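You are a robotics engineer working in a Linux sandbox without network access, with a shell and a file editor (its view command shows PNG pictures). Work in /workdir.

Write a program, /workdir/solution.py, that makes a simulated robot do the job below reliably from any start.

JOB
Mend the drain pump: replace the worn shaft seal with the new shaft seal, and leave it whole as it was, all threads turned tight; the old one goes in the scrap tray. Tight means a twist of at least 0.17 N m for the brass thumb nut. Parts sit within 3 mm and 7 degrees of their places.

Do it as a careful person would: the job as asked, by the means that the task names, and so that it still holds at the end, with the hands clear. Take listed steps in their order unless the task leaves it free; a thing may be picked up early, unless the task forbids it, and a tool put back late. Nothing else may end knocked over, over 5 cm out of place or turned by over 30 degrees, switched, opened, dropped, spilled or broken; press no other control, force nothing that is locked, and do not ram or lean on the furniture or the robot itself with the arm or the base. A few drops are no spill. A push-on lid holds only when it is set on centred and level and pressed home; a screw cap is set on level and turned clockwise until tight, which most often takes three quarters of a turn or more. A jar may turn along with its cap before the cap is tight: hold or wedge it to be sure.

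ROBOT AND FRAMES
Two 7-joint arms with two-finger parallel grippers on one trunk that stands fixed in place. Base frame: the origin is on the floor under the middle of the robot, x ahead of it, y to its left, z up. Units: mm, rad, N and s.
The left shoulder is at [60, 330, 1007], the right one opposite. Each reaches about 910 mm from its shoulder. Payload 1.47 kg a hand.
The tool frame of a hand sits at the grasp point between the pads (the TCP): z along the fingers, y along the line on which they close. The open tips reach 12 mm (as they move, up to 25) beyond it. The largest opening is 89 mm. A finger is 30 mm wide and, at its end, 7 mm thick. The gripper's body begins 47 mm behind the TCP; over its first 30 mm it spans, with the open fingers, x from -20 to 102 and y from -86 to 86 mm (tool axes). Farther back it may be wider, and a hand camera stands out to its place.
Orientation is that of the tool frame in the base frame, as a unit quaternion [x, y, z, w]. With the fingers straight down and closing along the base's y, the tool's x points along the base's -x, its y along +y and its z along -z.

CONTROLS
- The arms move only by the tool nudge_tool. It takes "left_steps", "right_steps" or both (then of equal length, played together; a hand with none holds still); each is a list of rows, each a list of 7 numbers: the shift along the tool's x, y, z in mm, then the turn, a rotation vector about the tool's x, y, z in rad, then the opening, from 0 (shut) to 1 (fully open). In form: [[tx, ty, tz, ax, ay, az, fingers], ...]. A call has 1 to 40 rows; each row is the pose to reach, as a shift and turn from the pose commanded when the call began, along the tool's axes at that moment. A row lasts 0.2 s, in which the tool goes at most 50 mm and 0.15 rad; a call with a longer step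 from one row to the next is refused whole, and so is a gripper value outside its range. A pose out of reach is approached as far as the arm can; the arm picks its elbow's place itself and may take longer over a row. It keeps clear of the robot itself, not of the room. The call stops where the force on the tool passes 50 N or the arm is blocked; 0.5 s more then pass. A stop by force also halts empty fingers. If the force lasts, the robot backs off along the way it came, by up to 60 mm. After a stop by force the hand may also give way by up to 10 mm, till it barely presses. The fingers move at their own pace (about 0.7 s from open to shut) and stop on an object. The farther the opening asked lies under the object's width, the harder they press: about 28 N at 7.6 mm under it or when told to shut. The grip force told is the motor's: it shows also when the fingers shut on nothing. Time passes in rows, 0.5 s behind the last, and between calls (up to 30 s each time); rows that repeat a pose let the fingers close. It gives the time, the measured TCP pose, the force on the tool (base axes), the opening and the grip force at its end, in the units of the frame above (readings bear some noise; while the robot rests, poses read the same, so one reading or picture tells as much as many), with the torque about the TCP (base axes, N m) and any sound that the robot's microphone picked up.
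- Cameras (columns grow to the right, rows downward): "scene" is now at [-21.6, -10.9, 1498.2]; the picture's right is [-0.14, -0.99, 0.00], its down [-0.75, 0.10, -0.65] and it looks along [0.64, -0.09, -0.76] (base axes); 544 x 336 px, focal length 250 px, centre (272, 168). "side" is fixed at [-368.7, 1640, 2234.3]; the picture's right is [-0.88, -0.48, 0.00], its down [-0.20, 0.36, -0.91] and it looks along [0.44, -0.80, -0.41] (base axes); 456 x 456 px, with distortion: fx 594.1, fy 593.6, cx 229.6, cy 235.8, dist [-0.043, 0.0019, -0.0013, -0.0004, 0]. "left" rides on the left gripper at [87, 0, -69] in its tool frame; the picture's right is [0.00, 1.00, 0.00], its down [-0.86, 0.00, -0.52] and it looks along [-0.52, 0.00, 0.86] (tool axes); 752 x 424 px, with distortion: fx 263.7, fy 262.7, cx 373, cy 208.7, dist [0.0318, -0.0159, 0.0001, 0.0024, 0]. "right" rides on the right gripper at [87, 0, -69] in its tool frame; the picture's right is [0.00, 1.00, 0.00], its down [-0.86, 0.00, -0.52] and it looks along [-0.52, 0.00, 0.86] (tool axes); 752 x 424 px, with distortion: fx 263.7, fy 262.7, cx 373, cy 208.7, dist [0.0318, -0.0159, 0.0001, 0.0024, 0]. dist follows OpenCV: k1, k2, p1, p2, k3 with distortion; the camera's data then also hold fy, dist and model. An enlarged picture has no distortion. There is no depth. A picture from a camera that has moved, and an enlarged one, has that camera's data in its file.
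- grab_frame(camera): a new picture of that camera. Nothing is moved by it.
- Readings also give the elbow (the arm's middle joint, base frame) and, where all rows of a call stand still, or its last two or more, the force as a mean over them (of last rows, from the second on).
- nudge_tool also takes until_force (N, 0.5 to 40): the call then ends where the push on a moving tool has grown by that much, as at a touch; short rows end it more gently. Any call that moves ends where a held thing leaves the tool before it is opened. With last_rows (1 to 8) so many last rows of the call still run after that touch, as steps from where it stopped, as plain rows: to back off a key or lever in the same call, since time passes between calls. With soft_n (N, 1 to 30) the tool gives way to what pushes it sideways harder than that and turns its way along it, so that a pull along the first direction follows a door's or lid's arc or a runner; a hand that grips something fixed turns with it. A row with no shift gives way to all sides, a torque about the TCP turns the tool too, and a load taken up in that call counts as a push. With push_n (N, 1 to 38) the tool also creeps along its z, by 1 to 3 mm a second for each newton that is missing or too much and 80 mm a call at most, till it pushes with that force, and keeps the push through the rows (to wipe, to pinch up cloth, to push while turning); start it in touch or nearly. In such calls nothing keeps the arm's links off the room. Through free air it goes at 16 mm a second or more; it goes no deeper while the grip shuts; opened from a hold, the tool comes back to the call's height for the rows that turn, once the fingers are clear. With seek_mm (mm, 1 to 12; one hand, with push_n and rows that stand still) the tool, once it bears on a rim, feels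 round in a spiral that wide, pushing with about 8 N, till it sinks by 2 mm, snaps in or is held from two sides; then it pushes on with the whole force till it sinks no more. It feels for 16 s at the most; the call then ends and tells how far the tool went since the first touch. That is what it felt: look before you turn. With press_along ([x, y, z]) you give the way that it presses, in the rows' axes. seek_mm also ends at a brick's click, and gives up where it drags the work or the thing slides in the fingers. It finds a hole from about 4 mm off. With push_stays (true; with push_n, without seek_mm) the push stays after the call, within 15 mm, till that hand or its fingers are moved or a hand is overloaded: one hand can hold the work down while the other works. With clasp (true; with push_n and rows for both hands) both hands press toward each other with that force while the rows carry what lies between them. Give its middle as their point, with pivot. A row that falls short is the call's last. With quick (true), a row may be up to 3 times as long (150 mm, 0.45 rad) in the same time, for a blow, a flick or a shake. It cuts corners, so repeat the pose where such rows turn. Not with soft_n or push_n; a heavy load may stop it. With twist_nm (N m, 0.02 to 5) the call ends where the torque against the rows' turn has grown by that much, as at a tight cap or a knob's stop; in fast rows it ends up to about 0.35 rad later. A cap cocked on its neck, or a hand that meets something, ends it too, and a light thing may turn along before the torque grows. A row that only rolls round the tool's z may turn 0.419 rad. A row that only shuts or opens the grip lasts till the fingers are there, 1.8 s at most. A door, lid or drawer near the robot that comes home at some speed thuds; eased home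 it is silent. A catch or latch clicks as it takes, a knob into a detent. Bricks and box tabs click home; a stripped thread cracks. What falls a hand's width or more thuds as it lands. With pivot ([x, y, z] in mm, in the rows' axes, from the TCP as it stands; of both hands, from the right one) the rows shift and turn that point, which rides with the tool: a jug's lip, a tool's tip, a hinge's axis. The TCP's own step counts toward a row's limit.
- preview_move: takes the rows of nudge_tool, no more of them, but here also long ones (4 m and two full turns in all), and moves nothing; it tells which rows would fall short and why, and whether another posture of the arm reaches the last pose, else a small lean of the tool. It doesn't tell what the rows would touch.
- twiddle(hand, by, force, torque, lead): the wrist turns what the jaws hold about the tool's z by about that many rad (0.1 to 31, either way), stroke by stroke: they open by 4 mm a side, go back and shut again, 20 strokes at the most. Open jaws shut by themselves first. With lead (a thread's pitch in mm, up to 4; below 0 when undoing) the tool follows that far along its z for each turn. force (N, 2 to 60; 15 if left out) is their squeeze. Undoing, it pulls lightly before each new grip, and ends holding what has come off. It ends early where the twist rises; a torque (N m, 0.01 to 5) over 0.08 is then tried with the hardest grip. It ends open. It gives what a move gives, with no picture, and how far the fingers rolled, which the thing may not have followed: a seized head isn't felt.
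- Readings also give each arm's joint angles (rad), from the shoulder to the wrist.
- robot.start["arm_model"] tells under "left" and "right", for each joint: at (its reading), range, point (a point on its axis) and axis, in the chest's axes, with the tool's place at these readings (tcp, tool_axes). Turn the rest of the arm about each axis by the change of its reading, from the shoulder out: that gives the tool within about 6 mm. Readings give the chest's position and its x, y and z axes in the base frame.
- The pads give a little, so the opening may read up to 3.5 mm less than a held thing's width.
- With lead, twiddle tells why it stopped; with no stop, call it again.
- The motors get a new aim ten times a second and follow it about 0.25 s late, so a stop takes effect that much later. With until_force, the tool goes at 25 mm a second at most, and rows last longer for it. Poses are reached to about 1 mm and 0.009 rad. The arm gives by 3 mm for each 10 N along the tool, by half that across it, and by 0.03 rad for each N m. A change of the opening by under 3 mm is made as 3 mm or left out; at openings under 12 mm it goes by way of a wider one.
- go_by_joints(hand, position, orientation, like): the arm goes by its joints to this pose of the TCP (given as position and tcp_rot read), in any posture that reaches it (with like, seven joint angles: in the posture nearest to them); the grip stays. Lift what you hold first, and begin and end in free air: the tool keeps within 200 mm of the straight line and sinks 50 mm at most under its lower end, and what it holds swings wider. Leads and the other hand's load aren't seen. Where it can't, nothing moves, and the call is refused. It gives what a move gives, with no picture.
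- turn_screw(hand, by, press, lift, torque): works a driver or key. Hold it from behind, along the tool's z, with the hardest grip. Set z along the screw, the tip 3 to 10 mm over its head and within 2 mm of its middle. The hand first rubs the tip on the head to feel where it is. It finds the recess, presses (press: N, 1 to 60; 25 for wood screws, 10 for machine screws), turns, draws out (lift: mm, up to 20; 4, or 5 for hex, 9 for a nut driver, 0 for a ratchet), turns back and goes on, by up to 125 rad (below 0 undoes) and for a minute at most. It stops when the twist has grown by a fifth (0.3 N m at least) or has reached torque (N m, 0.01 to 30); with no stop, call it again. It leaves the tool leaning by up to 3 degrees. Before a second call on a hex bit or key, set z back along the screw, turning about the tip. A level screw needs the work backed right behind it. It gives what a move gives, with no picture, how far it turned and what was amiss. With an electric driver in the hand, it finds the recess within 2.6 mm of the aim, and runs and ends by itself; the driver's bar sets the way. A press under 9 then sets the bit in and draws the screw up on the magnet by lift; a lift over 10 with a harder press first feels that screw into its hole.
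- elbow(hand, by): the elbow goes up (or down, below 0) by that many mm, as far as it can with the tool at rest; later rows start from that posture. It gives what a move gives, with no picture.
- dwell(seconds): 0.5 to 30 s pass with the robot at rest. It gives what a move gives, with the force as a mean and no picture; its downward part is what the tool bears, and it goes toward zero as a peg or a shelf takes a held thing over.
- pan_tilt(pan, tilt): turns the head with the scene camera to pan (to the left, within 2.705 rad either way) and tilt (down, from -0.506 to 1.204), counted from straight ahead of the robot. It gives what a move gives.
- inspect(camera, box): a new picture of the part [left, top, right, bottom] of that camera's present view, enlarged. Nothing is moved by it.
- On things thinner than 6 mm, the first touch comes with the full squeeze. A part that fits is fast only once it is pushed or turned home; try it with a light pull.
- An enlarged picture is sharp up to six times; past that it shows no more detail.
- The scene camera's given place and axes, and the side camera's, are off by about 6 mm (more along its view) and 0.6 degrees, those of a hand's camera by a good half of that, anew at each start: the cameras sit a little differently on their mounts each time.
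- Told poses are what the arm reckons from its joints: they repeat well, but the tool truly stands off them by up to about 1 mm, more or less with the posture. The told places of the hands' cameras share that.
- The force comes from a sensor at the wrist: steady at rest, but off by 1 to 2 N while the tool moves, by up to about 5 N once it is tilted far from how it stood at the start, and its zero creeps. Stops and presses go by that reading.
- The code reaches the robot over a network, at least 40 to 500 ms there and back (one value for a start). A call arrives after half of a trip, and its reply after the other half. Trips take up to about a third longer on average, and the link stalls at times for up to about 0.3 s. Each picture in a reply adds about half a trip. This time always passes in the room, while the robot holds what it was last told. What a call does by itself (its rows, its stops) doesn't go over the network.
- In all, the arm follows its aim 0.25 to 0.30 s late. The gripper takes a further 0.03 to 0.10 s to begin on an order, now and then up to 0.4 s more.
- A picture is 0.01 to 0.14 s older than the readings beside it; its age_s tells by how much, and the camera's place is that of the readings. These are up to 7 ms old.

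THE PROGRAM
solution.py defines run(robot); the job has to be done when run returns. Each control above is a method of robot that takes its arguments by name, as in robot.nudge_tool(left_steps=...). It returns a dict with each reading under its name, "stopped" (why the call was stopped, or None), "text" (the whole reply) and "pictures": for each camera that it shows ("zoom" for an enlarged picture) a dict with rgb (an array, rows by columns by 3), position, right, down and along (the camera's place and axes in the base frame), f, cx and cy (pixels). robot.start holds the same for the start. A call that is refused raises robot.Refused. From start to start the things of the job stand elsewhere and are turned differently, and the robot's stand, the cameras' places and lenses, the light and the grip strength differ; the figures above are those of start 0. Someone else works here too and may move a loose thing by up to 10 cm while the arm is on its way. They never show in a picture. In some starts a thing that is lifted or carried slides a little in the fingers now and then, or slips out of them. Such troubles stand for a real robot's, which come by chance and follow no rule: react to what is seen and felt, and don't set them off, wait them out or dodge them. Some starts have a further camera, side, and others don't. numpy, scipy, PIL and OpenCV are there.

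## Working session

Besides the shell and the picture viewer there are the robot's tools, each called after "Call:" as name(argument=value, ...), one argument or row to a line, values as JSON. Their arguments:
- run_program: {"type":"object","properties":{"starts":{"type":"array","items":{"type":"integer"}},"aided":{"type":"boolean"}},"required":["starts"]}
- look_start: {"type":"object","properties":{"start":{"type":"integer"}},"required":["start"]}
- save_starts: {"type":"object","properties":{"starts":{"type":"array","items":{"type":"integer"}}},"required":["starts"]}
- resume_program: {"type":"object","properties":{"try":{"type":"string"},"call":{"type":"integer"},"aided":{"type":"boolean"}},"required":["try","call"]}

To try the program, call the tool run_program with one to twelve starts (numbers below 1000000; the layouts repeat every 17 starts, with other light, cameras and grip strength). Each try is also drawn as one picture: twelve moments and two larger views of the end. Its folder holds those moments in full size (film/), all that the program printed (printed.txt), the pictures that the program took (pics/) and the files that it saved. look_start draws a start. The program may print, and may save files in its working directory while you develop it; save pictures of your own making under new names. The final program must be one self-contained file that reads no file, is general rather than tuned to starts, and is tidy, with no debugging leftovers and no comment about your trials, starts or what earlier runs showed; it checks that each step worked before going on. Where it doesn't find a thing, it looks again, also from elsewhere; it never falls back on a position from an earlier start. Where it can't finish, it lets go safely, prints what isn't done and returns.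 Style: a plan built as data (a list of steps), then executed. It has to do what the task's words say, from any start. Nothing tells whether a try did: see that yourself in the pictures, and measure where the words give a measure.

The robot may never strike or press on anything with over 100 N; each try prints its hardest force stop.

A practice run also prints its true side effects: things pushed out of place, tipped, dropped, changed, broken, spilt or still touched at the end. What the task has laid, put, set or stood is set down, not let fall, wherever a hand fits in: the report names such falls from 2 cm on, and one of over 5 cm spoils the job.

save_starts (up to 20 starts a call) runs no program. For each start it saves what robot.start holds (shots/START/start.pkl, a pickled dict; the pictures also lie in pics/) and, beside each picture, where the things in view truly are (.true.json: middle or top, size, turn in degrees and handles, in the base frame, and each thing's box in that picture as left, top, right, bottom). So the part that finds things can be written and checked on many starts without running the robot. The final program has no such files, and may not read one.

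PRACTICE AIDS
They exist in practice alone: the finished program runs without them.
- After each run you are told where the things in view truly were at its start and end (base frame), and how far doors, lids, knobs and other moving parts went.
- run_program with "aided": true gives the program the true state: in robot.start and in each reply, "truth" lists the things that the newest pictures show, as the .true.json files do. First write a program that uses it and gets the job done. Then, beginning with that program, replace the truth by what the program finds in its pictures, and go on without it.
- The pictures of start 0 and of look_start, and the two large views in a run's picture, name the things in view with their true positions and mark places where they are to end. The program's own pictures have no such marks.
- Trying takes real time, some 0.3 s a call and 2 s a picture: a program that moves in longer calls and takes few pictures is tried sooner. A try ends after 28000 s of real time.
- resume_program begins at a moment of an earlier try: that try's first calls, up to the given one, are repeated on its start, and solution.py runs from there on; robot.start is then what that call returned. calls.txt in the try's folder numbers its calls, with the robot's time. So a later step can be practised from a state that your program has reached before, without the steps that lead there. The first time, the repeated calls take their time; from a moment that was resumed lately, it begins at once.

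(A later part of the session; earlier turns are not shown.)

```bash
cd /workdir && cat src/c_see.py src/d_arm.py
```

```text
# ---------------------------------------------------------------- seeing

LENS = np.array([0.0, -38.3, -104.2])   # a hand camera's place from the TCP, in its own axes


class View:
    """A picture with its camera. A hand camera is placed from its hand's TCP and mounting error."""

    def __init__(self, picture, tcp=None, mount=np.zeros(6)):
        self.picture, self.tcp = picture, tcp
        self.rgb = np.asarray(picture["rgb"], np.float32)
        self.origin, self.axes = self.camera(mount)

    def camera(self, mount):
        axes = np.array([self.picture[k] for k in ("right", "down", "along")], float)
        if self.tcp is None:
            return np.array(self.picture["position"], float), axes
        twist = Rotation.from_rotvec(mount[3:] @ axes, degrees=True)
        return self.tcp + (LENS + mount[:3]) @ axes, twist.apply(axes)

    def pixels(self, points):
        c = (points - self.origin) @ self.axes.T
        depth = np.maximum(c[..., 2], 1.0)
        x, y = np.clip(c[..., 0] / depth, -2, 2), np.clip(c[..., 1] / depth, -2, 2)
        k1, k2, p1, p2, k3 = self.picture.get("dist", np.zeros(5))
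        r2 = x * x + y * y
        radial = 1 + r2 * (k1 + r2 * (k2 + r2 * k3))
        u = x * radial + 2 * p1 * x * y + p2 * (r2 + 2 * x * x)
        v = y * radial + p1 * (r2 + 2 * y * y) + 2 * p2 * x * y
        f = self.picture["f"]
        return u * f + self.picture["cx"], v * self.picture.get("fy", f) + self.picture["cy"]

    def colours(self, points):
        """The colour seen at each point of a 2-D array of points; NaN outside."""
        u, v = self.pixels(points)
        return cv2.remap(self.rgb, (u - 0.5).astype(np.float32), (v - 0.5).astype(np.float32),
                         cv2.INTER_LINEAR, borderValue=(np.nan,) * 3)

    def plan(self, middle, half, step):
        """The level square round middle as if seen from above, indexed [x, y]."""
        ticks = np.arange(-half, half + 1) * step
        x, y = np.meshgrid(ticks, ticks, indexing="ij")
        return self.colours(np.dstack([x, y, np.zeros_like(x)]) + middle)


def posed(outline, place, view):
    """The points and normals of an outline that the camera can see at a place."""
    points = place.foot + spun(place.yaw).apply(outline[:, :3])
    normals = spun(place.yaw).apply(outline[:, 3:6])
    facing = np.sum((view.origin - points) * normals, axis=1) > 15
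    seen = facing | (outline[:, 6] == 0)
    return points[seen], normals[seen]


def edges_near(view, points, normals, reach):
    """For each point, how far along its normal the picture's edge lies, and how clear it is."""
    ticks = np.linspace(-reach, reach, 17)
    line = points[:, None] + ticks[:, None] * normals[:, None]
    across = np.cross(UP, normals)[:, None]
    profile = np.mean([view.colours(line + s * across) for s in (-0.5, 0, 0.5)], axis=0)
    slope = np.linalg.norm(np.gradient(profile, ticks, axis=1), axis=2)
    slope[np.isnan(slope).any(axis=1)] = 0
    k = 1 + np.argmax((slope * np.exp(-(ticks / reach) ** 2))[:, 1:-1], axis=1)
    before, peak, after = (slope[np.arange(len(k)), k + i] for i in (-1, 0, 1))
    shift = np.clip(0.5 * (after - before) / np.maximum(2 * peak - before - after, 1e-6), -1, 1)
    clear = (peak >= before) & (peak >= after)
    return ticks[k] + shift * reach / 8, clear * peak ** 2 / (peak ** 2 + 12.0 ** 2)


def fit(view, outline, place, turns=False, rises=False):
    """Settle an outline on the picture's edges; gives the place and the share that fits."""
    for reach in (4.0, 4.0, 3.0) * rises + (3.0, 2.0, 1.5, 1.2):
        points, normals = posed(outline, place, view)
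        offsets, clarity = edges_near(view, points, normals, reach)
        rays = points - view.origin
        parallax = -np.sum(rays * normals, axis=1) / rays[:, 2]
        lever = np.cross(points - place.foot, normals)[:, 2] * np.radians(1)
        design = np.column_stack([normals[:, :2], parallax * rises, lever * turns])
        change = np.zeros(4)
        for _ in range(5):
            weights = clarity / (1 + ((offsets - design @ change) / (reach / 4)) ** 2)
            weighted = design.T * weights
            change = np.linalg.solve(weighted @ design + 0.003 * np.eye(4), weighted @ offsets)
        place = Place(place.foot + change[:3], place.yaw + change[3])
    return place, float(np.mean(clarity * (np.abs(offsets - design @ change) < 0.7)))


def search(view, outline, near, radius, yaws, count=1):
    """The places within radius of near where the outline meets most edges, best first."""
    step = 0.5 if radius <= 15 else 1.0 if radius <= 200 else 2.0
    inner = int(radius / step)
    margin = int(np.linalg.norm(outline[:, :2], axis=1).max() / step) + 2
    size = 2 * inner + 1
    strength = {}
    for z in np.unique(outline[:, 2]):
        plan = cv2.GaussianBlur(view.plan(near + z * UP, inner + margin, step), (5, 5), 0.7 / min(step, 1))
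        gx, gy = (np.nan_to_num(g) for g in np.gradient(plan, step, axis=(0, 1)))
        xx, xy, yy = (np.einsum("ijk,ijk->ij", a, b) for a, b in ((gx, gx), (gx, gy), (gy, gy)))
        slopes = [np.sqrt(np.abs(c * c * xx + 2 * c * s * xy + s * s * yy))
                  for c, s, _ in (heading(22.5 * i).tolist() for i in range(8))]
        slopes = [s / (s + 10) for s in slopes]
        strength[z] = [slopes[i] - 0.7 * slopes[i - 4] for i in range(8)]
    best, best_yaw = np.full((size, size), -1.0), np.zeros((size, size))
    for yaw in yaws:
        points, normals = posed(outline, Place(near, yaw), view)
        score = np.zeros((size, size), np.float32)
        for point, normal in zip(points - near, normals):
            i, j = np.round(point[:2] / step).astype(int) + margin
            level = min(strength, key=lambda z: abs(z - point[2]))
            score += strength[level][round(bearing(normal) / 22.5) % 8][i:i + size, j:j + size]
        score /= len(points)
        best_yaw[score > best] = yaw
        best = np.maximum(best, score)
    places = []
    for _ in range(count):
        i, j = np.unravel_index(np.argmax(best), best.shape)
        places.append(Place(near + np.array([i - inner, j - inner, 0]) * step, best_yaw[i, j]))
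        cv2.circle(best, (int(j), int(i)), int(8 / step), -1.0, -1)
    return places


def face_colour(view, kind, place):
    face = np.array([[place.foot + heading(a) * kind.face + kind.height * UP for a in range(0, 360, 20)]])
    return np.median(view.colours(face)[0], axis=0)


def spot_parts(view, kind, near, radius, rises=False):
    """Things of a kind near a place in a picture, as (place, share that fits), best first."""
    if not kind.period:
        yaws = [0.0]
    elif radius <= 15:
        yaws = near.yaw + np.arange(-9, 10, 1.5)
    else:
        yaws = near.yaw + np.arange(-kind.period / 2, kind.period / 2, 3)
    guesses = search(view, kind.outline, near.foot, radius, yaws, 1 if radius <= 15 else 8)
    fits = [fit(view, kind.outline, guess, kind.period > 0, rises) for guess in guesses]
    return sorted((f for f in fits if kind.colour(*face_colour(view, kind, f[0]))), key=lambda f: -f[1])


def spot_pump(view, middle, heights):
    """The whole pump in a wide picture, trying the board at several heights."""
    fits = []
    for z in heights:
        for drum in search(view, PUMP_DRUM, at_height(middle, z), 260, [0.0], 2):
            if fit(view, PUMP_DRUM, drum, rises=True)[1] > 0.35:
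                guess = search(view, WHOLE_PUMP, drum.foot, 16, np.arange(-180, 180, 4))[0]
                fits.append(fit(view, WHOLE_PUMP, guess, turns=True, rises=True))
    return max(fits, key=lambda f: f[1], default=(None, 0.0))


def spot_tray(view, near, radius):
    """The red tray's place, and the share of it that shows."""
    plan = cv2.GaussianBlur(view.plan(near + 0.75 * TRAY_RIM * UP, radius, 1.0), (5, 5), 1.0)
    red = (plan[..., 0] > 1.7 * plan[..., 1] + 5).astype(np.uint8)
    blobs = cv2.findContours(red, cv2.RETR_EXTERNAL, cv2.CHAIN_APPROX_SIMPLE)[0]
    if not blobs:
        return None, 0.0
    blob = max(blobs, key=cv2.contourArea)
    corners = cv2.boxPoints(cv2.minAreaRect(blob))[:, ::-1] - radius
    long_side = max(corners[1] - corners[0], corners[2] - corners[1], key=np.linalg.norm)
    place = Place(near + [*corners.mean(axis=0), 0], bearing(long_side))
    return place, cv2.contourArea(cv2.convexHull(blob)) / np.prod(TRAY_SIZE)


def calibrate(views, place):
    """The camera's mounting error and the pump's place that reconcile views from several sides."""
    mount = np.zeros(6)
    places = [fit(v, WHOLE_PUMP, search(v, WHOLE_PUMP, place.foot, 20, [place.yaw])[0], True, True)[0]
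              for v in views]
    for reach in (2.0, 2.0, 1.5, 1.2):
        sightings = []
        for view, seen_at in zip(views, places):
            points, normals = posed(WHOLE_PUMP, seen_at, view)
            offsets, clarity = edges_near(view, points, normals, reach)
            rays = (points + offsets[:, None] * normals - view.origin) @ view.axes.T
            back = spun(-seen_at.yaw)
            sightings.append((view, rays, back.apply(points - seen_at.foot), back.apply(normals), clarity))

        def misfit(x):
            foot, misses = at_height(x[6:8], place.foot[2]), [x[:3] / 20, x[3:6] / 0.8]
            for view, rays, own, normals, clarity in sightings:
                origin, axes = view.camera(x[:6])
                rays, points = rays @ axes, foot + spun(x[8]).apply(own)
                hits = origin + rays * ((points[:, 2] - origin[2]) / rays[:, 2])[:, None]
                misses.append(clarity * np.sum((hits - points) * spun(x[8]).apply(normals), axis=1))
            return np.concatenate(misses)

        x = np.concatenate([mount, place.foot[:2], [place.yaw]])
        x = least_squares(misfit, x, loss="soft_l1", f_scale=0.5).x
        x = least_squares(misfit, x, loss="cauchy", f_scale=0.3).x
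        mount, place = x[:6], Place(at_height(x[6:8], place.foot[2]), x[8])
        views = [View(v.picture, v.tcp, mount) for v in views]
        places = [place] * len(views)
    return mount, place, min(fit(v, WHOLE_PUMP, place)[1] for v in views)


# ---------------------------------------------------------------- one arm

DOWN = Rotation.from_quat([0, 1, 0, 0])
FULL_OPENING = 88.8
POSTURES = {"left": [0.65, -0.35, -0.25, 2.0, -0.1, 1.45, 0.0],
            "right": [1.0, -0.4, -0.35, 2.0, -0.1, 1.5, 0.0]}
WRIST_BEHIND, WRIST_ASIDE, ARM_LENGTH = 247.0, 76.0, 648.8
ROLL_LIMIT = 163.0
STIFFNESS = 1.5   # N per mm that the aim lies past a contact


def facing(yaw, tilt=0.0):
    """Fingers down. The camera is on the far side at yaw 180; tilt swings the fingers toward it."""
    return spun(yaw) * DOWN * Rotation.from_euler("y", tilt, degrees=True)


def tip_length(opening):
    return float(np.interp(opening, [0, 10, 25, 40, 60, 89], [24.3, 25, 25, 23.9, 21.2, 12.2]))


def tips_at(point, yaw, tilt, opening):
    """The TCP that puts the finger tips over a point, their lowest corner at its height."""
    corner = 15 * abs(np.sin(np.radians(tilt)))
    return point + corner * UP - facing(yaw, tilt).apply([0, 0, tip_length(opening)])


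def hand_shape(opening):
    """Points on the underside of the gripper, in its tool frame."""
    half, tip = opening / 2, tip_length(opening)
    finger = [(half, tip), (half + 8, tip), (half + 15, tip - 15), (half + 24, -10), (half + 40, -35)]
    points = [(x, s * y, z) for x in (-15, 0, 15) for s in (-1, 1) for y, z in finger]
    for z, back in ((-47, -20), (-77, -48)):
        points += [(x, y, z) for x in np.linspace(back, 104, 7) for y in np.linspace(-half - 42, half + 42, 7)]
    return np.array(points, float)


@dataclass
class Load:
    """A part in a hand: its foot in the tool frame, and its turn from the hand's yaw."""
    name: str
    kind: Kind
    foot: np.ndarray
    yaw: float


class Arm:
    """Moves one hand. Rows count from the commanded pose, so that pose (the aim) is tracked here."""

    def __init__(self, robot, side, latest):
        self.robot, self.side, self.latest = robot, side, latest
        self.shoulder = np.add(latest["chest position"], robot.start["arm_model"][side]["point"][0])
        self.mount = np.zeros(6)
        self.jaws = min(self.width, FULL_OPENING)
        self.load = None
        self.tare = np.zeros(3)
        self.heard = []
        self.resync()

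    def reading(self, name):
        return self.latest[f"{self.side}_{name}"]

    @property
    def position(self):
        return np.array(self.reading("position"), float)

    @property
    def rotation(self):
        return Rotation.from_quat(self.reading("tcp_rot"))

    @property
    def width(self):
        return self.reading("grip_width")

    @property
    def force(self):
        return np.array(self.latest.get(f"{self.side}_mean force", self.reading("contact_force")), float)

    @property
    def roll(self):
        """The wrist's angle from the middle of its range, anticlockwise from above."""
        return np.degrees(self.reading("joint angles")[6]) * (1 if self.side == "left" else -1)

    @property
    def yaw(self):
        return bearing(self.aim_rotation.apply([0, 1, 0])) - 90

    @property
    def tilt(self):
        return float(np.degrees(np.arcsin(self.aim_rotation.apply(UP) @ heading(self.yaw + 180))))

    def outward(self, point):
        """The yaw that puts the camera on the side away from the shoulder."""
        return bearing(point - self.shoulder) + 180

    def spare_reach(self, position, rotation):
        along = rotation.apply(UP)
        wrist = position - WRIST_BEHIND * along - self.shoulder
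        return ARM_LENGTH - np.hypot(wrist @ along, np.linalg.norm(np.cross(wrist, along)) - WRIST_ASIDE)

    def resync(self):
        self.aim, self.aim_rotation, self.doubt = self.position, self.rotation, 0.15

    def call(self, control, **arguments):
        reply = getattr(self.robot, control)(**arguments)
        if f"{self.side}_position" in reply:
            self.latest.clear()
            self.latest.update(reply)
        self.heard += [line for line in reply["text"].splitlines() if line.startswith("heard")]
        return reply

    def send(self, rows, **options):
        """Plays rows of (shift, turn, opening); gives why they were stopped, if they were."""
        steps = [[*map(float, shift), *map(float, turn), min(1.0, float(jaws) / FULL_OPENING)]
                 for shift, turn, jaws in rows]
        stopped = self.call("nudge_tool", **{f"{self.side}_steps": steps}, **options)["stopped"]
        shift, turn, self.jaws = rows[-1]
        path = self.aim_rotation.apply(shift)
        if not stopped:
            self.aim, self.aim_rotation = self.aim + path, self.aim_rotation * Rotation.from_rotvec(turn)
        elif "row's line" in stopped and path.any():
            self.aim = self.aim + path * ((self.position - self.aim) @ path) / (path @ path)
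        else:
            self.resync()
        if self.load and (self.width < self.load.kind.width - 6 or "left the tool" in (stopped or "")):
            name, self.load = self.load.name, None
            raise Slipped(f"the {name} slipped out of the fingers")
        return stopped

    def shift(self, by, step=40.0, still=1, **options):
        """A straight move without turning."""
        count = max(1, int(np.ceil(np.linalg.norm(by) / step)))
        by = self.aim_rotation.inv().apply(by)
        rows = [(by * min(i / count, 1), np.zeros(3), self.jaws) for i in range(1, count + still + 1)]
        return self.send(rows, **options)

    def set_jaws(self, opening):
        self.send([(np.zeros(3), np.zeros(3), opening)] * 3)

    def swing_rows(self, angle, axis, jaws, rise=0.0, step=23.0):
        """Rows that turn the hand about an upright axis, or roll it if axis is None."""
        back = self.aim_rotation.inv()
        upright = -UP if axis is None else back.apply(UP)
        lever = np.zeros(3) if axis is None else at_height(self.aim - axis, 0)
        count = max(1, int(np.ceil(abs(angle) / step)))
        return [(back.apply(spun(a).apply(lever) - lever) + rise * upright, np.radians(a) * upright, jaws)
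                for a in np.linspace(0, angle, count + 1)[0 if rise else 1:]]

    def travel(self, position, yaw=None, tilt=None, jaws=None):
        """Goes straight through free air to a pose, and checks that it got there."""
        tilt = self.tilt if tilt is None else tilt
        jaws = self.jaws if jaws is None or self.load else jaws
        keep_roll = yaw is None
        yaw = self.yaw if keep_roll else yaw
        for _ in range(4):
            turn = wrap(yaw - self.yaw)
            if not keep_roll:
                roll_now = self.roll + wrap(self.yaw - self.outward(self.aim) - self.roll)
                roll_then = wrap(yaw - self.outward(position))
                turn += 360 * round((roll_then - roll_now - turn) / 360)
            if abs(turn) > 90 and abs(self.tilt) < 1:
                self.send(self.swing_rows(turn - np.sign(turn) * 45, None, self.jaws))
                turn = wrap(yaw - self.yaw)
            self.glide(position, turn, tilt, jaws)
            miss, twist = self.position - self.aim, self.rotation * self.aim_rotation.inv()
            if np.linalg.norm(self.position - position) < 1.7 and twist.magnitude() < 0.025:
                gain = self.doubt / (self.doubt + 0.12)
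                self.aim = self.aim + gain * miss
                self.aim_rotation = Rotation.from_rotvec(gain * twist.as_rotvec()) * self.aim_rotation
                self.doubt *= 1 - gain
                return
            self.resync()
        raise Trouble(f"the {self.side} hand cannot get to {np.round(position)}")

    def glide(self, position, turn, tilt, jaws):
        start, yaw, lean = self.aim, self.yaw, self.tilt
        length = np.linalg.norm(position - start)
        count = int(np.ceil(max(1, length / 40, np.hypot(turn, tilt - lean) / 7.5)))
        poses = [(start + s * (position - start), facing(yaw + s * turn, lean + s * (tilt - lean)))
                 for s in np.linspace(0, 1, count + 1)[1:]]
        poses.append(poses[-1])
        self.doubt += 0.004 + (0.002 * length) ** 2
        for first in range(0, len(poses), 22):
            back = self.aim_rotation.inv()
            stopped = self.send([(back.apply(p - self.aim), (back * r).as_rotvec(), jaws)
                                 for p, r in poses[first:first + 22]])
            if stopped:
                raise Trouble(f"the {self.side} hand was stopped on its way: {stopped}")

    def zero_force(self):
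        self.shift(np.zeros(3), still=2)
        self.tare = self.force

    def bear(self, way, limit, force):
        """Pushes down (way -1) or pulls up (+1), giving way sideways, until the TCP
        passes the height limit or meets the force. Tells whether it met the force."""
        for _ in range(45):
            felt = self.force - self.tare
            missing = force + way * felt[2]
            if missing < 1:
                return True
            if way * (self.position[2] - limit) >= 0:
                return False
            aside = np.clip(0.35 * felt[:2], -1.5, 1.5)
            self.shift(np.array([*aside, way * np.clip(missing / STIFFNESS, 1, 4.5)]), still=2)
        raise Trouble(f"the {self.side} hand makes no headway")

    def feel_down(self, limit, force):
        """Sinks gently to a touch, then bears on with a force. Tells whether it met that force."""
        depth = self.aim[2] - limit
        if depth > 0 and self.shift(-depth * UP, step=max(2.5, depth / 38), still=0, until_force=3):
            self.shift(-1.5 * UP, still=2)
        return self.bear(-1, limit + 1, force)

    def relax(self):
        """Takes the load off the hand where it stands."""
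        self.shift(self.position - self.aim, step=10, still=2)

    def grab(self):
        picture = self.call("grab_frame", camera=self.side)["pictures"][self.side]
        return View(picture, self.position, self.mount)

    def zoom(self, foot, radius, height):
        """An enlarged picture of an upright cylinder of space."""
        wide = self.grab()
        rows, columns = wide.rgb.shape[:2]
        u, v = wide.pixels(foot + outline_of(ring(radius, 0), ring(min(radius, 72), height))[:, :3])
        top = np.clip(min(v.min(), v.mean() - 60), 0, rows - 120)
        left = np.clip(min(u.min(), u.mean() - 60), 0, columns - 120)
        box = [left, top, np.clip(u.max(), left + 120, columns), np.clip(v.max(), top + 120, rows)]
        picture = self.call("inspect", camera=self.side, box=[int(edge) for edge in box])["pictures"]["zoom"]
        return View({**picture, "rgb": cv2.GaussianBlur(picture["rgb"], (0, 0), 0.7)}, self.position, self.mount)
```

```bash
cd /workdir && cat src/e_job.py
```

```text
# ---------------------------------------------------------------- the job

BENCH_HEIGHTS = range(695, 790, 15)
FIRST_LOOKS = [(640, 60), (640, 220), (620, -100), (500, 60)]
SWEEP = [(-20, -170), (-140, -190), (-140, -20), (-20, 170), (-140, 190),
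         (10, -310), (-150, -330), (10, 310), (-150, 330), (60, 0)]
HAND_OVER = (-150, 10)
PARKING = {"left nut": (-175, 135), "right nut": (-175, 195), "far nut": (-175, 255), "cover": (30, 245),
           "cap": (-25, 135), "impeller": (-95, 272), "back plate": (-100, 170),
           "worn seal": HAND_OVER, "new seal": HAND_OVER}
TILTS = (0, 5, 10, 15, 20, 25)
# Tilt of the hand and half of its stroke on a nut: the farther off the nut, the shorter the stroke.
STROKES = [(0, ROLL_LIMIT), (10, 65), (12, 58), (15, 50), (15, 42), (20, 42), (20, 32), (25, 28)]
SEATED_TWIST, FULL_TWIST, PROOF_TWISTS = 0.15, 0.33, (0.24, 0.19)


class Job:
    def __init__(self, robot):
        latest = dict(robot.start)
        self.robot = robot
        self.left, self.right = Arm(robot, "left", latest), Arm(robot, "right", latest)
        self.pump = self.tray = None
        self.fitted = set(KINDS) - {"new seal"}
        self.loose = {}        # where parts stand on the board
        self.last_held = {}    # where a hand last was with each part
        self.pinned = False    # whether the right hand holds the pump down

    @property
    def board(self):
        return self.pump.foot[2]

    @property
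    def home_yaw(self):
        return self.pump.yaw + 180

    def seat_of(self, name):
        return Place(self.pump.point(*STUDS.get(name, (0, 0)), KINDS[name].seat), self.pump.yaw)

    # ---- getting about

    def clear_height(self, kind=None):
        """The TCP's height at which the hand, holding a kind of part, passes over the pump."""
        top = STUD_TOP if kind is KINDS["cover"] else PUMP_TOP
        return self.board + top + 37 + (kind.tips if kind else 0)

    def rise(self, arm):
        if self.pump is None:
            return
        height = self.clear_height(arm.load and arm.load.kind)
        if arm.position[2] < height - 3:
            arm.travel(self.within_reach(arm, at_height(arm.aim, height), arm.aim_rotation, 1))

    @staticmethod
    def within_reach(arm, position, rotation, margin=10):
        while arm.spare_reach(position, rotation) < margin and gap(position, arm.shoulder) > 300:
            position = position + 2 * heading(arm.outward(position))
        return position

    @staticmethod
    def resting_place(arm):
        return arm.shoulder + [370, 60 * np.sign(arm.shoulder[1]), 30]

    def rest(self, arm):
        place = self.resting_place(arm)
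        if np.linalg.norm(arm.position - place) > 20:
            self.rise(arm)
            arm.travel(place, arm.outward(place), 0)

    def hover(self, arm, position, yaw, tilt, jaws=None):
        """Gets the other arm out of the way and goes over the top to above a position."""
        self.rise(arm)
        if arm is self.right:
            self.unpin()
            self.rest(self.left)
        elif not self.pinned:
            self.rest(self.right)
        height = self.clear_height(arm.load and arm.load.kind) if self.pump else 0
        arm.travel(at_height(position, max(position[2], height)), yaw, tilt, jaws)

    def bulk(self, without=None):
        """All that stands on the board, as rows of x, y, radius and top."""
        things = [(self.pump, PUMP_BULK)] + ([(self.tray, TRAY_BULK)] if self.tray else [])
        for name, place in self.loose.items():
            if name != without:
                kind = KINDS[name]
                things.append((place, [(0, 0, kind.radius, kind.rim), (0, 0, kind.width / 2, kind.height)]))
        return np.array([[*place.point(x, y)[:2], radius, self.board + top]
                         for place, discs in things for x, y, radius, top in discs])

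    def room(self, arm, kind, foot, yaw, tilt, bulk):
        """How far the hand keeps off other things when it is round a part; below 0 if out of reach."""
        rotation = facing(yaw, tilt)
        tcp = tips_at(foot + kind.tips * UP, yaw, tilt, kind.width)
        if min(arm.spare_reach(p, rotation) for p in (tcp, at_height(tcp, self.clear_height(kind)))) < 8:
            return -1.0
        points = (tcp + rotation.apply(hand_shape(kind.opening)))[:, None]
        beside = np.linalg.norm(points[..., :2] - bulk[:, :2], axis=2) - bulk[:, 2]
        return float(np.maximum(beside, points[..., 2] - bulk[:, 3]).min())

    def stance(self, arm, name, place, least_tilt=0, most_tilt=25):
        """The best yaw and tilt to take or leave a part with, or None."""
        kind, bulk = KINDS[name], self.bulk(name)
        usual = place.yaw + 180 if kind.period else self.home_yaw if arm is self.left else arm.outward(place.foot)
        turns = range(-180, 180, 90 if kind.period == 90 else 15)
        options = []
        for tilt in [t for t in {least_tilt, *TILTS} if least_tilt <= t <= max(most_tilt, least_tilt)]:
            for turn in turns:
                if abs(wrap(usual + turn - arm.outward(place.foot))) < 135:
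                    room = self.room(arm, kind, place.foot, usual + turn, tilt, bulk)
                    if room > 2:
                        options.append((abs(turn) / 30 + tilt / 4 + max(0, 12 - room), usual + turn, tilt))
        return min(options)[1:] if options else None

    def free_spot(self, arm, name, yaw):
        """The free place on the board nearest to where a part is meant to wait."""
        kind, bulk = KINDS[name], self.bulk(name)
        x0, x1, y0, y1 = np.add(BOARD, np.array([1, -1, 1, -1]) * (kind.radius + 12))
        steps = np.arange(-300, 301, 10)
        users = (self.left, self.right) if PARKING[name] == HAND_OVER else (self.left,)
        options = []
        for x, y in np.add(PARKING[name], list(product(steps, steps))):
            if x0 <= x <= x1 and y0 <= y <= y1:
                foot = self.pump.point(x, y)
                free = np.min(np.linalg.norm(bulk[:, :2] - foot[:2], axis=1) - bulk[:, 2]) - kind.radius
                if free > 7:
                    options.append((gap((x, y), PARKING[name]) + 8 * max(0, 20 - free), foot))
        for _, foot in sorted(options, key=lambda option: option[0]):
            if (not self.in_tray(foot) and self.room(arm, kind, foot, yaw, arm.tilt, bulk) > 6
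                    and all(self.stance(user, name, Place(foot, self.pump.yaw), 0, 0 if user is self.left else 10)
                            for user in users)):
                return foot
        raise Trouble(f"there is no room for the {name}")

    def in_tray(self, point):
        return self.tray is not None and all(
            np.abs(spun(-self.tray.yaw).apply(point - self.tray.foot)[:2]) < np.array(TRAY_SIZE) / 2 - 8)

    # ---- looking

    def look_over(self, arm, middle):
        """A wide picture from high above a point of the board."""
        yaw = arm.outward(middle)
        position = self.within_reach(arm, middle + 100 * heading(yaw) + 235 * UP, facing(yaw, 25))
        self.hover(arm, position, yaw, 25, 0)
        return arm.grab()

    def look_at(self, arm, foot, radius, height, jaws=None):
        """An enlarged picture from just above a thing."""
        yaw = self.home_yaw if arm is self.left else arm.outward(foot)
        back = np.clip(80 - radius, 15, 55) * heading(yaw)
        position = at_height(foot + back, max(self.clear_height(), foot[2] + height + 70))
        tilt = 0 if arm.spare_reach(position, facing(yaw)) > 5 else 15
        self.hover(arm, self.within_reach(arm, position, facing(yaw, tilt), 5), yaw, tilt, jaws)
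        return arm.zoom(foot, radius + 18, height)

    def sweep(self, first=None):
        """Wide pictures of the whole board, beginning round a point; gives (picture, its middle)."""
        middles = [self.pump.point(x, y) for x, y in SWEEP]
        if first is not None:
            middles = [at_height(first, self.board)] + sorted(middles, key=lambda m: gap(m, first))
        for middle in middles:
            arm = self.right if middle[1] < self.pump.foot[1] - 60 else self.left
            yield self.look_over(self.right if self.right.load else self.left if self.left.load else arm,
                                 middle), middle

    def locate_pump(self):
        """Measures the pump anew: it is not fixed to the board."""
        view = self.look_at(self.left, self.pump.foot, 95, PUMP_TOP, FULL_OPENING)
        outline = WHOLE_PUMP if self.fitted >= {"cover", *STUDS} else HOUSING
        for radius, turns in ((12, np.arange(-6, 7, 2)), (130, np.arange(-44, 45, 4))):
            guess = search(view, HOUSING, self.pump.foot, radius, self.pump.yaw + turns)[0]
            place, share = fit(view, outline, guess, turns=True)
            if share > 0.3:
                moved, self.pump = gap(place.foot, self.pump.foot), place
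                return self.locate_pump() if moved > 12 else None
            if radius == 12:
                self.unpin()
                view = self.look_over(self.left, self.pump.foot)
        raise Trouble("the pump is not to be seen")

    def locate_tray(self):
        for view, middle in self.sweep(self.tray and self.tray.foot):
            place, share = spot_tray(view, middle, 260)
            if share > 0.85:
                self.tray = place
                return view
        raise Trouble("the scrap tray is not to be seen")

    def sightings(self, name, first=None):
        """Rough places, not taken by other parts, where wide pictures show a part."""
        for view, middle in self.sweep(first):
            for place, share in spot_parts(view, KINDS[name], Place(middle, self.pump.yaw), 170):
                taken = [other.foot for key, other in self.loose.items() if key != name]
                if share > 0.42 and gap(place.foot, self.pump.foot) > 75 and all(
                        gap(place.foot, foot) > 15 for foot in taken):
                    yield place

    def find(self, name, arm=None):
        """Where exactly a loose part stands; searches the board if it is not where it was left."""
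        kind = KINDS[name]

        def confirm(guess):
            viewer = arm or self.left
            if gap(guess.foot, viewer.shoulder) > 790:
                viewer = self.right if viewer is self.left else self.left
            view = self.look_at(viewer, guess.foot, kind.radius, kind.height, kind.opening)
            return [place for place, share in spot_parts(view, kind, guess, 14) if share > 0.45]

        expected = self.loose.pop(name, None)
        found = confirm(expected) if expected else []
        if not found:
            first = expected.foot if expected else self.last_held.get(name)
            found = next(filter(None, map(confirm, self.sightings(name, first))), None)
        if not found:
            raise Trouble(f"the {name} is not to be seen")
        self.loose[name] = found[0]
        return found[0]

    def sits_true(self, arm):
        """Whether the part still sits in the fingers as it was taken."""
        kind = arm.load.kind
        place = Place(arm.position + arm.rotation.apply(arm.load.foot), arm.yaw + arm.load.yaw)
        view = arm.zoom(place.foot, kind.radius + 8, kind.height)
        seen, share = fit(view, kind.outline, place, turns=kind.period > 0)
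        return share > 0.2 and gap(seen.foot, place.foot) < 1.8 and abs(seen.yaw - place.yaw) < 2
```

```bash
cd /workdir && cat src/f_work.py src/z_dev.py
```

```text
    # ---- handling parts

    def grip(self, arm, name, place, yaw, tilt):
        """Comes down round a part and shuts on it; tells whether it is between the jaws."""
        kind = KINDS[name]
        target = tips_at(place.foot + kind.tips * UP, yaw, tilt, kind.width)
        self.hover(arm, target, yaw, tilt, kind.opening + 6 * (arm is self.right))
        above = kind.height - kind.tips + 8
        arm.travel(target + above * UP)
        arm.zero_force()
        if not arm.shift(target - arm.aim, step=5, until_force=6):
            arm.set_jaws(0)
            if -3.5 < arm.width - kind.width < 2.5:
                self.take_up(arm, name, place)
                return True
            arm.set_jaws(kind.opening + 6)
        self.rise(arm)
        return False

    def take_up(self, arm, name, place):
        foot = arm.rotation.inv().apply(place.foot - arm.position) * [1, 0, 1]
        arm.load = Load(name, KINDS[name], foot, place.yaw - arm.yaw)
        self.last_held[name] = place.foot
        self.loose.pop(name, None)

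    def release(self, arm):
        kind, arm.load = arm.load.kind, None
        arm.relax()
        arm.set_jaws(kind.opening)
        self.rise(arm)

    def pick(self, arm, name, least_tilt=0):
        """Takes a part from the board."""
        for _ in range(4):
            place = self.find(name, arm)
            stance = self.stance(arm, name, place, least_tilt)
            if stance is None:
                raise Trouble(f"the {arm.side} hand cannot get at the {name}")
            if self.grip(arm, name, place, *stance):
                return
        raise Trouble(f"the {name} could not be gripped")

    def set_down(self, arm, foot, yaw):
        load = arm.load
        target = foot - facing(yaw, arm.tilt).apply(load.foot)
        self.hover(arm, target, yaw, arm.tilt)
        self.last_held[load.name] = foot
        arm.travel(target + 16 * UP)
        arm.zero_force()
        if not arm.feel_down(target[2] - 12, 2.5) or arm.position[2] > target[2] + 13:
            raise Trouble(f"the {load.name} found no footing")
        self.loose[load.name] = Place(foot, yaw + load.yaw)
        self.release(arm)

    def park(self, arm):
        """Leaves the part in a hand on the board."""
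        load = arm.load
        self.rise(arm)
        if self.pinned and PARKING[load.name] == HAND_OVER:
            self.hover(arm, self.pump.point(*PARKING["cap"]), self.home_yaw, arm.tilt)
            self.unpin()
        yaw = self.home_yaw if arm is self.left else arm.outward(self.pump.point(*PARKING[load.name]))
        self.set_down(arm, self.free_spot(arm, load.name, yaw), yaw)

    def bring(self, name, tilt, yaw):
        """Fetches a part and holds it, true in the fingers, over its seat."""
        kind, arm = KINDS[name], self.left
        place = self.loose.get(name) or self.find(name)
        if self.stance(arm, name, place, tilt, tilt) is None:
            self.pick(self.right, name)
            self.park(self.right)
        for tries_left in (2, 1, 0):
            self.pick(arm, name, tilt)
            self.rise(arm)
            if kind.period:
                yaw = self.home_yaw + wrap(self.pump.yaw - arm.load.yaw - self.home_yaw, kind.period)
            self.hover(arm, self.seat_of(name).foot - facing(yaw, arm.tilt).apply(arm.load.foot), yaw, arm.tilt)
            if not tries_left or self.sits_true(arm):
                return
            self.park(arm)

    def offer(self, name):
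        """Lowers the held part onto its shaft or studs, feeling round if it is caught on top."""
        kind, arm = KINDS[name], self.left
        mouth = at_height(self.seat_of(name).foot, self.board + kind.mouth) - arm.aim_rotation.apply(arm.load.foot)
        arm.travel(mouth + 8 * UP)
        arm.zero_force()
        offsets = [np.zeros(3)] + [1.3 * heading(a) for a in (0, 180, 60, 240, 120, 300)]
        for offset in offsets + [2.6 * heading(a) for a in range(0, 360, 45)]:
            arm.travel(mouth + offset + 3 * UP)
            arm.feel_down(mouth[2] - 6, 12 if kind.straddle else 6)
            if arm.position[2] < mouth[2] - 2.5:
                return
            arm.relax()
        raise Trouble(f"the {name} does not go on")

    def proudness(self, name):
        """How far the held part's foot stands above its seat."""
        arm = self.left
        return arm.position[2] + arm.rotation.apply(arm.load.foot)[2] - self.seat_of(name).foot[2]

    def lean(self, point, top, opening, margin=10):
        """The least tilt with which the left hand works at a point of the pump, up to a height."""
        for tilt in TILTS:
            tcp = at_height(tips_at(point, self.home_yaw, tilt, opening), top)
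            if self.left.spare_reach(tcp, facing(self.home_yaw, tilt)) > margin:
                return tilt
        raise Trouble("the pump is out of reach")

    def touch_top(self, top, above, below, opening, force, stance=None):
        """Brings the finger tips down on something; gives how far over the expected top they stopped."""
        arm = self.left
        yaw, tilt = stance or (self.home_yaw, self.lean(top, self.clear_height(), opening, 3))
        target = tips_at(top, yaw, tilt, opening)
        self.hover(arm, target, yaw, tilt, opening)
        arm.travel(target + above * UP)
        arm.zero_force()
        if not arm.feel_down(target[2] - below, force):
            raise Trouble("the finger tips met nothing")
        return arm.position[2] - target[2]

    def pin(self):
        """The right hand holds the pump down by the front of its flange."""
        if self.pinned:
            return
        arm, yaw, tilt = self.right, self.pump.yaw + 15, -35
        rotation = facing(yaw, tilt)
        contact = self.pump.point(z=FLANGE_TOP) - 60 * heading(yaw)
        target = contact - rotation.apply([15, 0, tip_length(0)])
        self.rise(self.left)
        if gap(self.left.position, self.pump.foot) < 120:
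            self.hover(self.left, self.pump.point(*PARKING["cover"]), self.home_yaw, 0)
        self.rise(arm)
        arm.travel(target + rotation.apply([0, 0, -120]), yaw, tilt, 0)
        self.pinned = True
        arm.travel(target + rotation.apply([0, 0, -4]) + 6 * UP)
        arm.zero_force()
        if not arm.feel_down(target[2] - 6, 24):
            raise Trouble("the right hand did not find the flange")

    def unpin(self):
        if self.pinned:
            arm, self.pinned = self.right, False
            arm.relax()
            arm.travel(arm.aim + 8 * UP)
            arm.travel(arm.aim + arm.aim_rotation.apply([0, 0, -110]))
            self.rest(arm)

    # ---- nuts

    def nut_stroke(self, name):
        """The tilt and half stroke with which the left hand reaches round a nut."""
        arm, seat = self.left, self.seat_of(name).foot
        for tilt, half in STROKES:
            yaws = arm.outward(seat) + np.array([-half, half])
            if all(arm.spare_reach(tips_at(seat + 32 * UP, yaw, tilt, NUT.width), facing(yaw, tilt)) > 6
                   for yaw in yaws):
                return tilt, half
        raise Trouble(f"the {name} is out of reach")

    def nut_angle(self, name):
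        arm = self.left
        return arm.roll if abs(arm.tilt) < 2 else wrap(arm.yaw - arm.outward(self.seat_of(name).foot))

    def swing(self, name, angle, jaws, rise=0.0, step=23.0, then=None, **options):
        """Turns the hand about a nut's axis; gives the angle made and whether a twist stopped it."""
        arm, before = self.left, self.nut_angle(name)
        if abs(arm.tilt) < 2:
            rows = arm.swing_rows(angle, None, jaws, rise, step)
        else:
            rows = arm.swing_rows(angle, self.seat_of(name).foot, jaws, rise, min(step, 20))
            options["quick"] = step > 8
        stopped = arm.send(rows + ([] if then is None else [(*rows[-1][:2], then)]), **options)
        if stopped and "torque" not in stopped:
            raise Trouble(f"turning the {name} was stopped: {stopped}")
        return self.nut_angle(name) - before, bool(stopped)

    def regrip_nut(self, name, tilt, angle, lift):
        """Lets go, swings to an angle and grips the nut again, lift above its seat."""
        arm = self.left
        arm.load = None
        tips = self.seat_of(name).foot + (NUT.tips + lift) * UP
        arm.travel(tips_at(tips, arm.yaw, tilt, NUT.width), tilt=tilt, jaws=NUT.opening)
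        self.swing(name, angle - self.nut_angle(name), NUT.opening, then=NUT.width - 12)
        if abs(arm.width - NUT.width) > 3:
            raise Trouble(f"the {name} is not between the jaws")

    def grip_nut(self, name):
        self.locate_pump()
        tilt, half = self.nut_stroke(name)
        seat = self.seat_of(name)
        if not self.grip(self.left, name, seat, self.left.outward(seat.foot), tilt):
            raise Trouble(f"the {name} is not on its stud")
        self.left.load = None
        return tilt, half

    # ---- the steps of the plan

    def get_ready(self):
        """Both arms take the posture from which their wrists roll freely either way."""
        for arm in (self.right, self.left):
            place = self.resting_place(arm)
            arm.call("go_by_joints", hand=arm.side, position=place.tolist(),
                     orientation=facing(arm.outward(place)).as_quat().tolist(), like=POSTURES[arm.side])
            arm.resync()
            arm.travel(place, arm.outward(place), 0)

    def find_pump(self):
        for x, y in FIRST_LOOKS:
            middle = np.array([x, y, np.median(BENCH_HEIGHTS)])
            place, share = spot_pump(self.look_over(self.left, middle), middle, BENCH_HEIGHTS)
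            if share > 0.33:
                self.pump = place
                return
        raise Trouble("the pump is not to be seen")

    def measure_pump(self):
        """Calibrates the left camera on the pump, and takes the pump's height by touch."""
        arm, views = self.left, []
        arm.mount = np.zeros(6)
        position = self.pump.point(z=185) + 20 * heading(arm.outward(self.pump.foot))
        for turn in (-90, 0, 90):
            yaw = self.home_yaw + turn
            self.hover(arm, self.within_reach(arm, position, facing(yaw)), yaw, 0, FULL_OPENING)
            views.append(arm.zoom(self.pump.foot, 100, PUMP_TOP))
        mount, place, share = calibrate(views, self.pump)
        if share < 0.33:
            self.find_pump()
            raise Trouble("the pictures of the pump do not agree")
        arm.mount, self.pump = mount, place
        error = self.touch_top(self.pump.point(z=PUMP_TOP), 25, 25, 16, 3)
        self.pump.foot[2] += error
        arm.mount[:3] += views[0].axes @ (error * UP)
        arm.relax()
        self.rise(arm)

    def survey(self):
        """Calibrates the right camera on the pump, and finds the tray and the new seal."""
        view = self.look_over(self.right, self.pump.point(-10, -60))
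        guess = search(view, WHOLE_PUMP, self.pump.foot, 20, [self.pump.yaw])[0]
        seen, share = fit(view, WHOLE_PUMP, guess, turns=True, rises=True)
        if share > 0.25:
            self.right.mount[:3] += view.axes @ (self.pump.foot - seen.foot)
        self.locate_tray()
        self.find("new seal", self.right)

    def unscrew(self, name):
        arm = self.left
        if name not in self.fitted:
            self.recover(name)
        if name not in self.fitted:
            return
        tilt, half = self.grip_nut(name)
        turns = tried = 0.0
        while turns < 14:
            self.regrip_nut(name, tilt, -half, min(turns * PITCH, 6))
            turns += self.swing(name, 2 * half, arm.jaws)[0] / 360
            if turns - tried > 0.55 and turns > 3:
                tried, height = turns, arm.position[2]
                arm.shift(5 * UP, still=2)
                if arm.position[2] - height > 2.2 and arm.force[2] - arm.tare[2] > -3:
                    break
        else:
            raise Trouble(f"the {name} does not come off")
        foot = arm.position + arm.rotation.apply([0, 0, tip_length(NUT.width)])
        self.take_up(arm, name, Place(foot - (NUT.tips + 15 * np.sin(np.radians(tilt))) * UP))
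        self.fitted.remove(name)
        arm.shift(10 * UP)
        self.swing(name, -self.nut_angle(name), arm.jaws)
        self.park(arm)

    def take_off(self, name):
        kind, arm = KINDS[name], self.left
        if name not in self.fitted:
            self.recover(name)
        if name not in self.fitted:
            return
        self.pin() if kind.straddle else self.unpin()
        self.locate_pump()
        seat = self.seat_of(name)
        if not self.grip(arm, name, seat, self.home_yaw, self.lean(seat.foot, self.clear_height(kind), kind.width)):
            raise Trouble(f"the {name} could not be gripped")
        start = arm.position[2]
        arm.bear(+1, start + kind.mouth - kind.seat + 4, 34)
        if arm.force[2] - arm.tare[2] < -5:
            arm.bear(-1, start, 2)
            self.release(arm)
            raise Trouble(f"the {name} does not come off")
        self.fitted.remove(name)
        self.park(arm)

    def recover(self, name):
        """After a slip on the way from the pump: the part is on the board, or else back where it was."""
        try:
            self.find(name)
        except Trouble:
            self.fitted.add(name)

    def scrap(self, name):
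        kind = KINDS[name]
        if self.in_tray((self.loose.get(name) or self.find(name)).foot):
            return
        floor = Place(self.tray.point(z=TRAY_FLOOR))
        arm = self.left if self.stance(self.left, name, floor, 0, 0) else self.right
        stance = self.stance(arm, name, floor)
        if stance is None:
            raise Trouble("the scrap tray is out of reach")
        self.pick(arm, name, stance[1])
        self.rise(arm)
        self.locate_tray()
        floor = Place(self.tray.point(z=TRAY_FLOOR))
        stance = self.stance(arm, name, floor, arm.tilt, arm.tilt)
        if stance is None:
            raise Trouble("the scrap tray has moved out of reach")
        self.set_down(arm, floor.foot, stance[0])
        self.locate_tray()
        if not self.in_tray(self.find(name, arm).foot):
            raise Trouble(f"the {name} is not in the tray")

    def put_on(self, name):
        kind, arm = KINDS[name], self.left
        self.locate_pump()
        seat, proud = self.seat_of(name), kind.mouth - kind.seat
        arm.heard.clear()
        if name not in self.fitted:
            self.bring(name, self.lean(seat.foot, self.clear_height(kind), kind.width), self.home_yaw)
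            self.offer(name)
            arm.feel_down(arm.position[2] - self.proudness(name) - 4, 18 if kind.straddle else 6)
            proud = self.proudness(name)
            if proud > 2 and not kind.straddle:
                arm.bear(+1, arm.position[2] + kind.mouth - kind.seat - proud + 4, 12)
                raise Trouble(f"the {name} does not go down")
            self.fitted.add(name)
            self.release(arm)
        if kind.straddle:
            self.press_home(name, max(proud, 0))

    def press_home(self, name, proud):
        """Presses a push fit with the finger tips, as hard as it needs, and checks its height."""
        kind, arm = KINDS[name], self.left
        proud = self.touch_top(self.seat_of(name).point(z=kind.height), proud + 10, 5, kind.straddle, 22)
        home = arm.position[2] - proud
        for force in (29, 36):
            if arm.position[2] - home > 0.8 or (name == "cap" and not arm.heard):
                arm.bear(-1, home - 5, force)
        proud = arm.position[2] - home
        arm.relax()
        self.rise(arm)
        if proud > 2:
            raise Trouble(f"the {name} stands {proud:.1f} mm proud")

    def screw_on(self, name):
        """Starts a nut and runs it down until it is snug."""
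        arm = self.left
        if name in self.fitted:
            self.unscrew(name)
        self.locate_pump()
        tilt, half = self.nut_stroke(name)
        seat = self.seat_of(name)
        self.bring(name, tilt, arm.outward(seat.foot))
        tilt = round(arm.tilt)
        arm.travel(at_height(arm.aim, arm.aim[2] - self.proudness(name) + 22))
        self.swing(name, half - self.nut_angle(name), arm.jaws)
        self.offer(name)
        arm.feel_down(arm.position[2] - self.proudness(name), 3)
        lift, turns = min(self.proudness(name), 7), 0.0
        self.fitted.add(name)
        while turns < 9:
            angle, snug = self.swing(name, -2 * half, arm.jaws, rise=-1.5 * (turns > 0), twist_nm=SEATED_TWIST)
            turns += max(-angle / 360, 0.1)
            if snug and turns > 4.5:
                break
            self.regrip_nut(name, tilt, half, max(lift - turns * PITCH, 0))
        self.regrip_nut(name, tilt, 0, 0)
        arm.set_jaws(NUT.opening)
        proud = self.touch_top(seat.point(z=NUT.height), 12, 6, 12, 3, (arm.outward(seat.foot), tilt))
        arm.relax()
        self.rise(arm)
        if proud > 2.5:
            raise Trouble(f"the {name} has not run down its stud")

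    def tighten(self, name):
        """Turns a nut slowly until the twist is high or the fingers slip, then proves the twist."""
        arm = self.left
        tilt, half = self.grip_nut(name)
        half = min(half, 48)

        def reaches(twist):
            self.regrip_nut(name, tilt, half, 0)
            arm.set_jaws(0)
            to_grow = twist - min(arm.reading("ft_torque")[2], 0.1)
            return self.swing(name, -2 * half, 0, step=2.6, twist_nm=to_grow)[1]

        reached = 0
        for _ in range(4):
            reached += reaches(FULL_TWIST)
            if reached == 2:
                break
        tight = reached == 2 or any(reaches(twist) for twist in PROOF_TWISTS)
        self.regrip_nut(name, tilt, 0, 0)
        arm.set_jaws(NUT.opening)
        self.rise(arm)
        if not tight:
            raise Trouble(f"the {name} is not tight")

    def finish(self):
        self.locate_pump()
        self.stand_clear()

    def stand_clear(self):
        self.make_safe()
        self.rest(self.left)
        self.rest(self.right)

    def make_safe(self):
        """Leaves both hands empty and above the work."""
        for arm in (self.left, self.right):
            if arm is self.right:
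                self.unpin()
            if arm.load:
                self.park(arm)
            elif self.pump and arm.position[2] < self.clear_height() - 3:
                arm.relax()
                arm.set_jaws(min(arm.width + 10, FULL_OPENING))
                self.rise(arm)


PLAN = [
    (Job.get_ready,),
    (Job.find_pump,),
    (Job.measure_pump,),
    (Job.survey,),
    *[(Job.unscrew, nut) for nut in STUDS],
    *[(Job.take_off, part) for part in ("cover", "cap", "impeller", "back plate", "worn seal")],
    (Job.scrap, "worn seal"),
    *[(Job.put_on, part) for part in ("new seal", "back plate", "impeller", "cap", "cover")],
    *[(Job.screw_on, nut) for nut in STUDS],
    *[(Job.tighten, nut) for nut in STUDS],
    (Job.finish,),
]
ATTEMPTS = 4


def describe(step):
    return " ".join([step[0].__name__.replace("_", " "), *step[1:]])


def attempt(job, action, *arguments):
    """Runs an action; tells whether it worked."""
    try:
        action(job, *arguments)
        return True
    except (Trouble, job.robot.Refused) as trouble:
        print(f"{describe((action, *arguments))}: {trouble}")
        return False


def carry_out(job, step):
    """Tries a step a few times, with empty hands each time; tells whether it was done."""
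    for _ in range(ATTEMPTS):
        if attempt(job, *step):
            return True
        if not any(attempt(job, Job.make_safe) for _ in range(3)):
            break
    return False


def run(robot):
    job = Job(robot)
    for number, step in enumerate(PLAN):
        if not carry_out(job, step):
            attempt(job, Job.stand_clear)
            print("Not done: " + "; ".join(describe(left_over) for left_over in PLAN[number:]))
            return
    print("The pump is mended.")


# ================= development logging (not part of the final program)
import traceback as _tb
np.set_printoptions(precision=2, suppress=True, linewidth=250)
_LOG = open("log.txt", "w"); _T = {"t": 0, "n": 0, "truth": None}
def _log(*a): print("%7.1f" % _T["t"], *a, file=_LOG, flush=True)
def _fmt(x):
    if isinstance(x, Place): return "Place(%s,%.2f)" % (x.foot, x.yaw)
    if isinstance(x, Arm): return x.side
    if isinstance(x, (View, Kind)): return "-"
    if isinstance(x, (list, tuple)): return "(" + ",".join(_fmt(i) for i in x[:3]) + ")"
    if isinstance(x, (float, np.floating)): return "%.2f" % x
    return str(x)
_call = Arm.call
def _logged_call(self, control, **k):
    r = _call(self, control, **k); _T["t"] = r.get("time", _T["t"]); _T["n"] += 1
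    if control in ("grab_frame", "inspect"):
        _log("  #%d" % _T["n"], control, self.side, "tcp", self.position, "mount", self.mount, k.get("box", ""))
        if control == "grab_frame" and "truth" in r:
            _log("  TRUTH", "; ".join("%s %s y%g t%g" % (t["name"].replace("brass thumb ", "").replace("shaft ", ""), [int(c) for c in t["centre"]], t["yaw"], t.get("tilt", 0)) for t in r["truth"] if "centre" in t and "board" not in t["name"] and "leaflet" not in t["name"]))
    else:
        rows = k.get(self.side + "_steps", [[0] * 7]); o = {a: _fmt(b) for a, b in k.items() if "steps" not in a} if control == "nudge_tool" else control
        _log("  #%d" % _T["n"], self.side[0], len(rows), np.array(rows[-1]), o or "", "p", self.position, "F", self.force - self.tare, "Tz", self.reading("ft_torque")[2], "w", self.width, "ff", self.reading("finger_force"), "roll %.0f" % self.roll, (r["stopped"] or "")[:75], *[l for l in r["text"].splitlines() if l.startswith("heard")])
    return r
Arm.call = _logged_call
def _wrap(owner, name):
    f = owner[name] if isinstance(owner, dict) else getattr(owner, name)
    def g(*a, **k):
        tag = name + " " + " ".join(_fmt(x) for x in a[1:] if not isinstance(x, np.ndarray) or x.size < 7)
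        if not isinstance(owner, dict) and name not in ("stance", "sits_true", "nut_stroke", "lean", "free_spot"): _log(">", tag)
        r = f(*a, **k)
        if r is not None: _log("<", tag, "=", _fmt(r))
        if name == "locate_pump": _log("< pump", _fmt(a[0].pump))
        return r
    g.__name__ = name
    owner.__setitem__(name, g) if isinstance(owner, dict) else setattr(owner, name, g)
for _n in ("spot_parts", "spot_pump", "spot_tray", "calibrate"): _wrap(globals(), _n)
for _n in "locate_pump find sits_true grip set_down offer touch_top pin unpin nut_stroke lean free_spot press_home".split(): _wrap(Job, _n)
_fit = fit
def fit(view, outline, place, *a, **k):
    r = _fit(view, outline, place, *a, **k)
    who = _tb.extract_stack(limit=2)[0].name
    if who in ("sits_true", "locate_pump", "survey"): _log("< fit", who, "from", _fmt(place), "by", r[0].foot - place.foot, "%.2f share %.2f" % (r[0].yaw - place.yaw, r[1]))
    return r
_attempt = attempt
def attempt(job, action, *arguments):
    _log("STEP", describe((action, *arguments)), "call", _T["n"])
    def logged(job, *a):
        try: action(job, *a)
        except Exception as e:
            _log("TROUBLE", repr(e)[:300], "at", [(f.name, f.lineno) for f in _tb.extract_tb(e.__traceback__) if f.name not in ("g", "logged")]); raise
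    logged.__name__ = action.__name__
    return _attempt(job, logged, *arguments)
```

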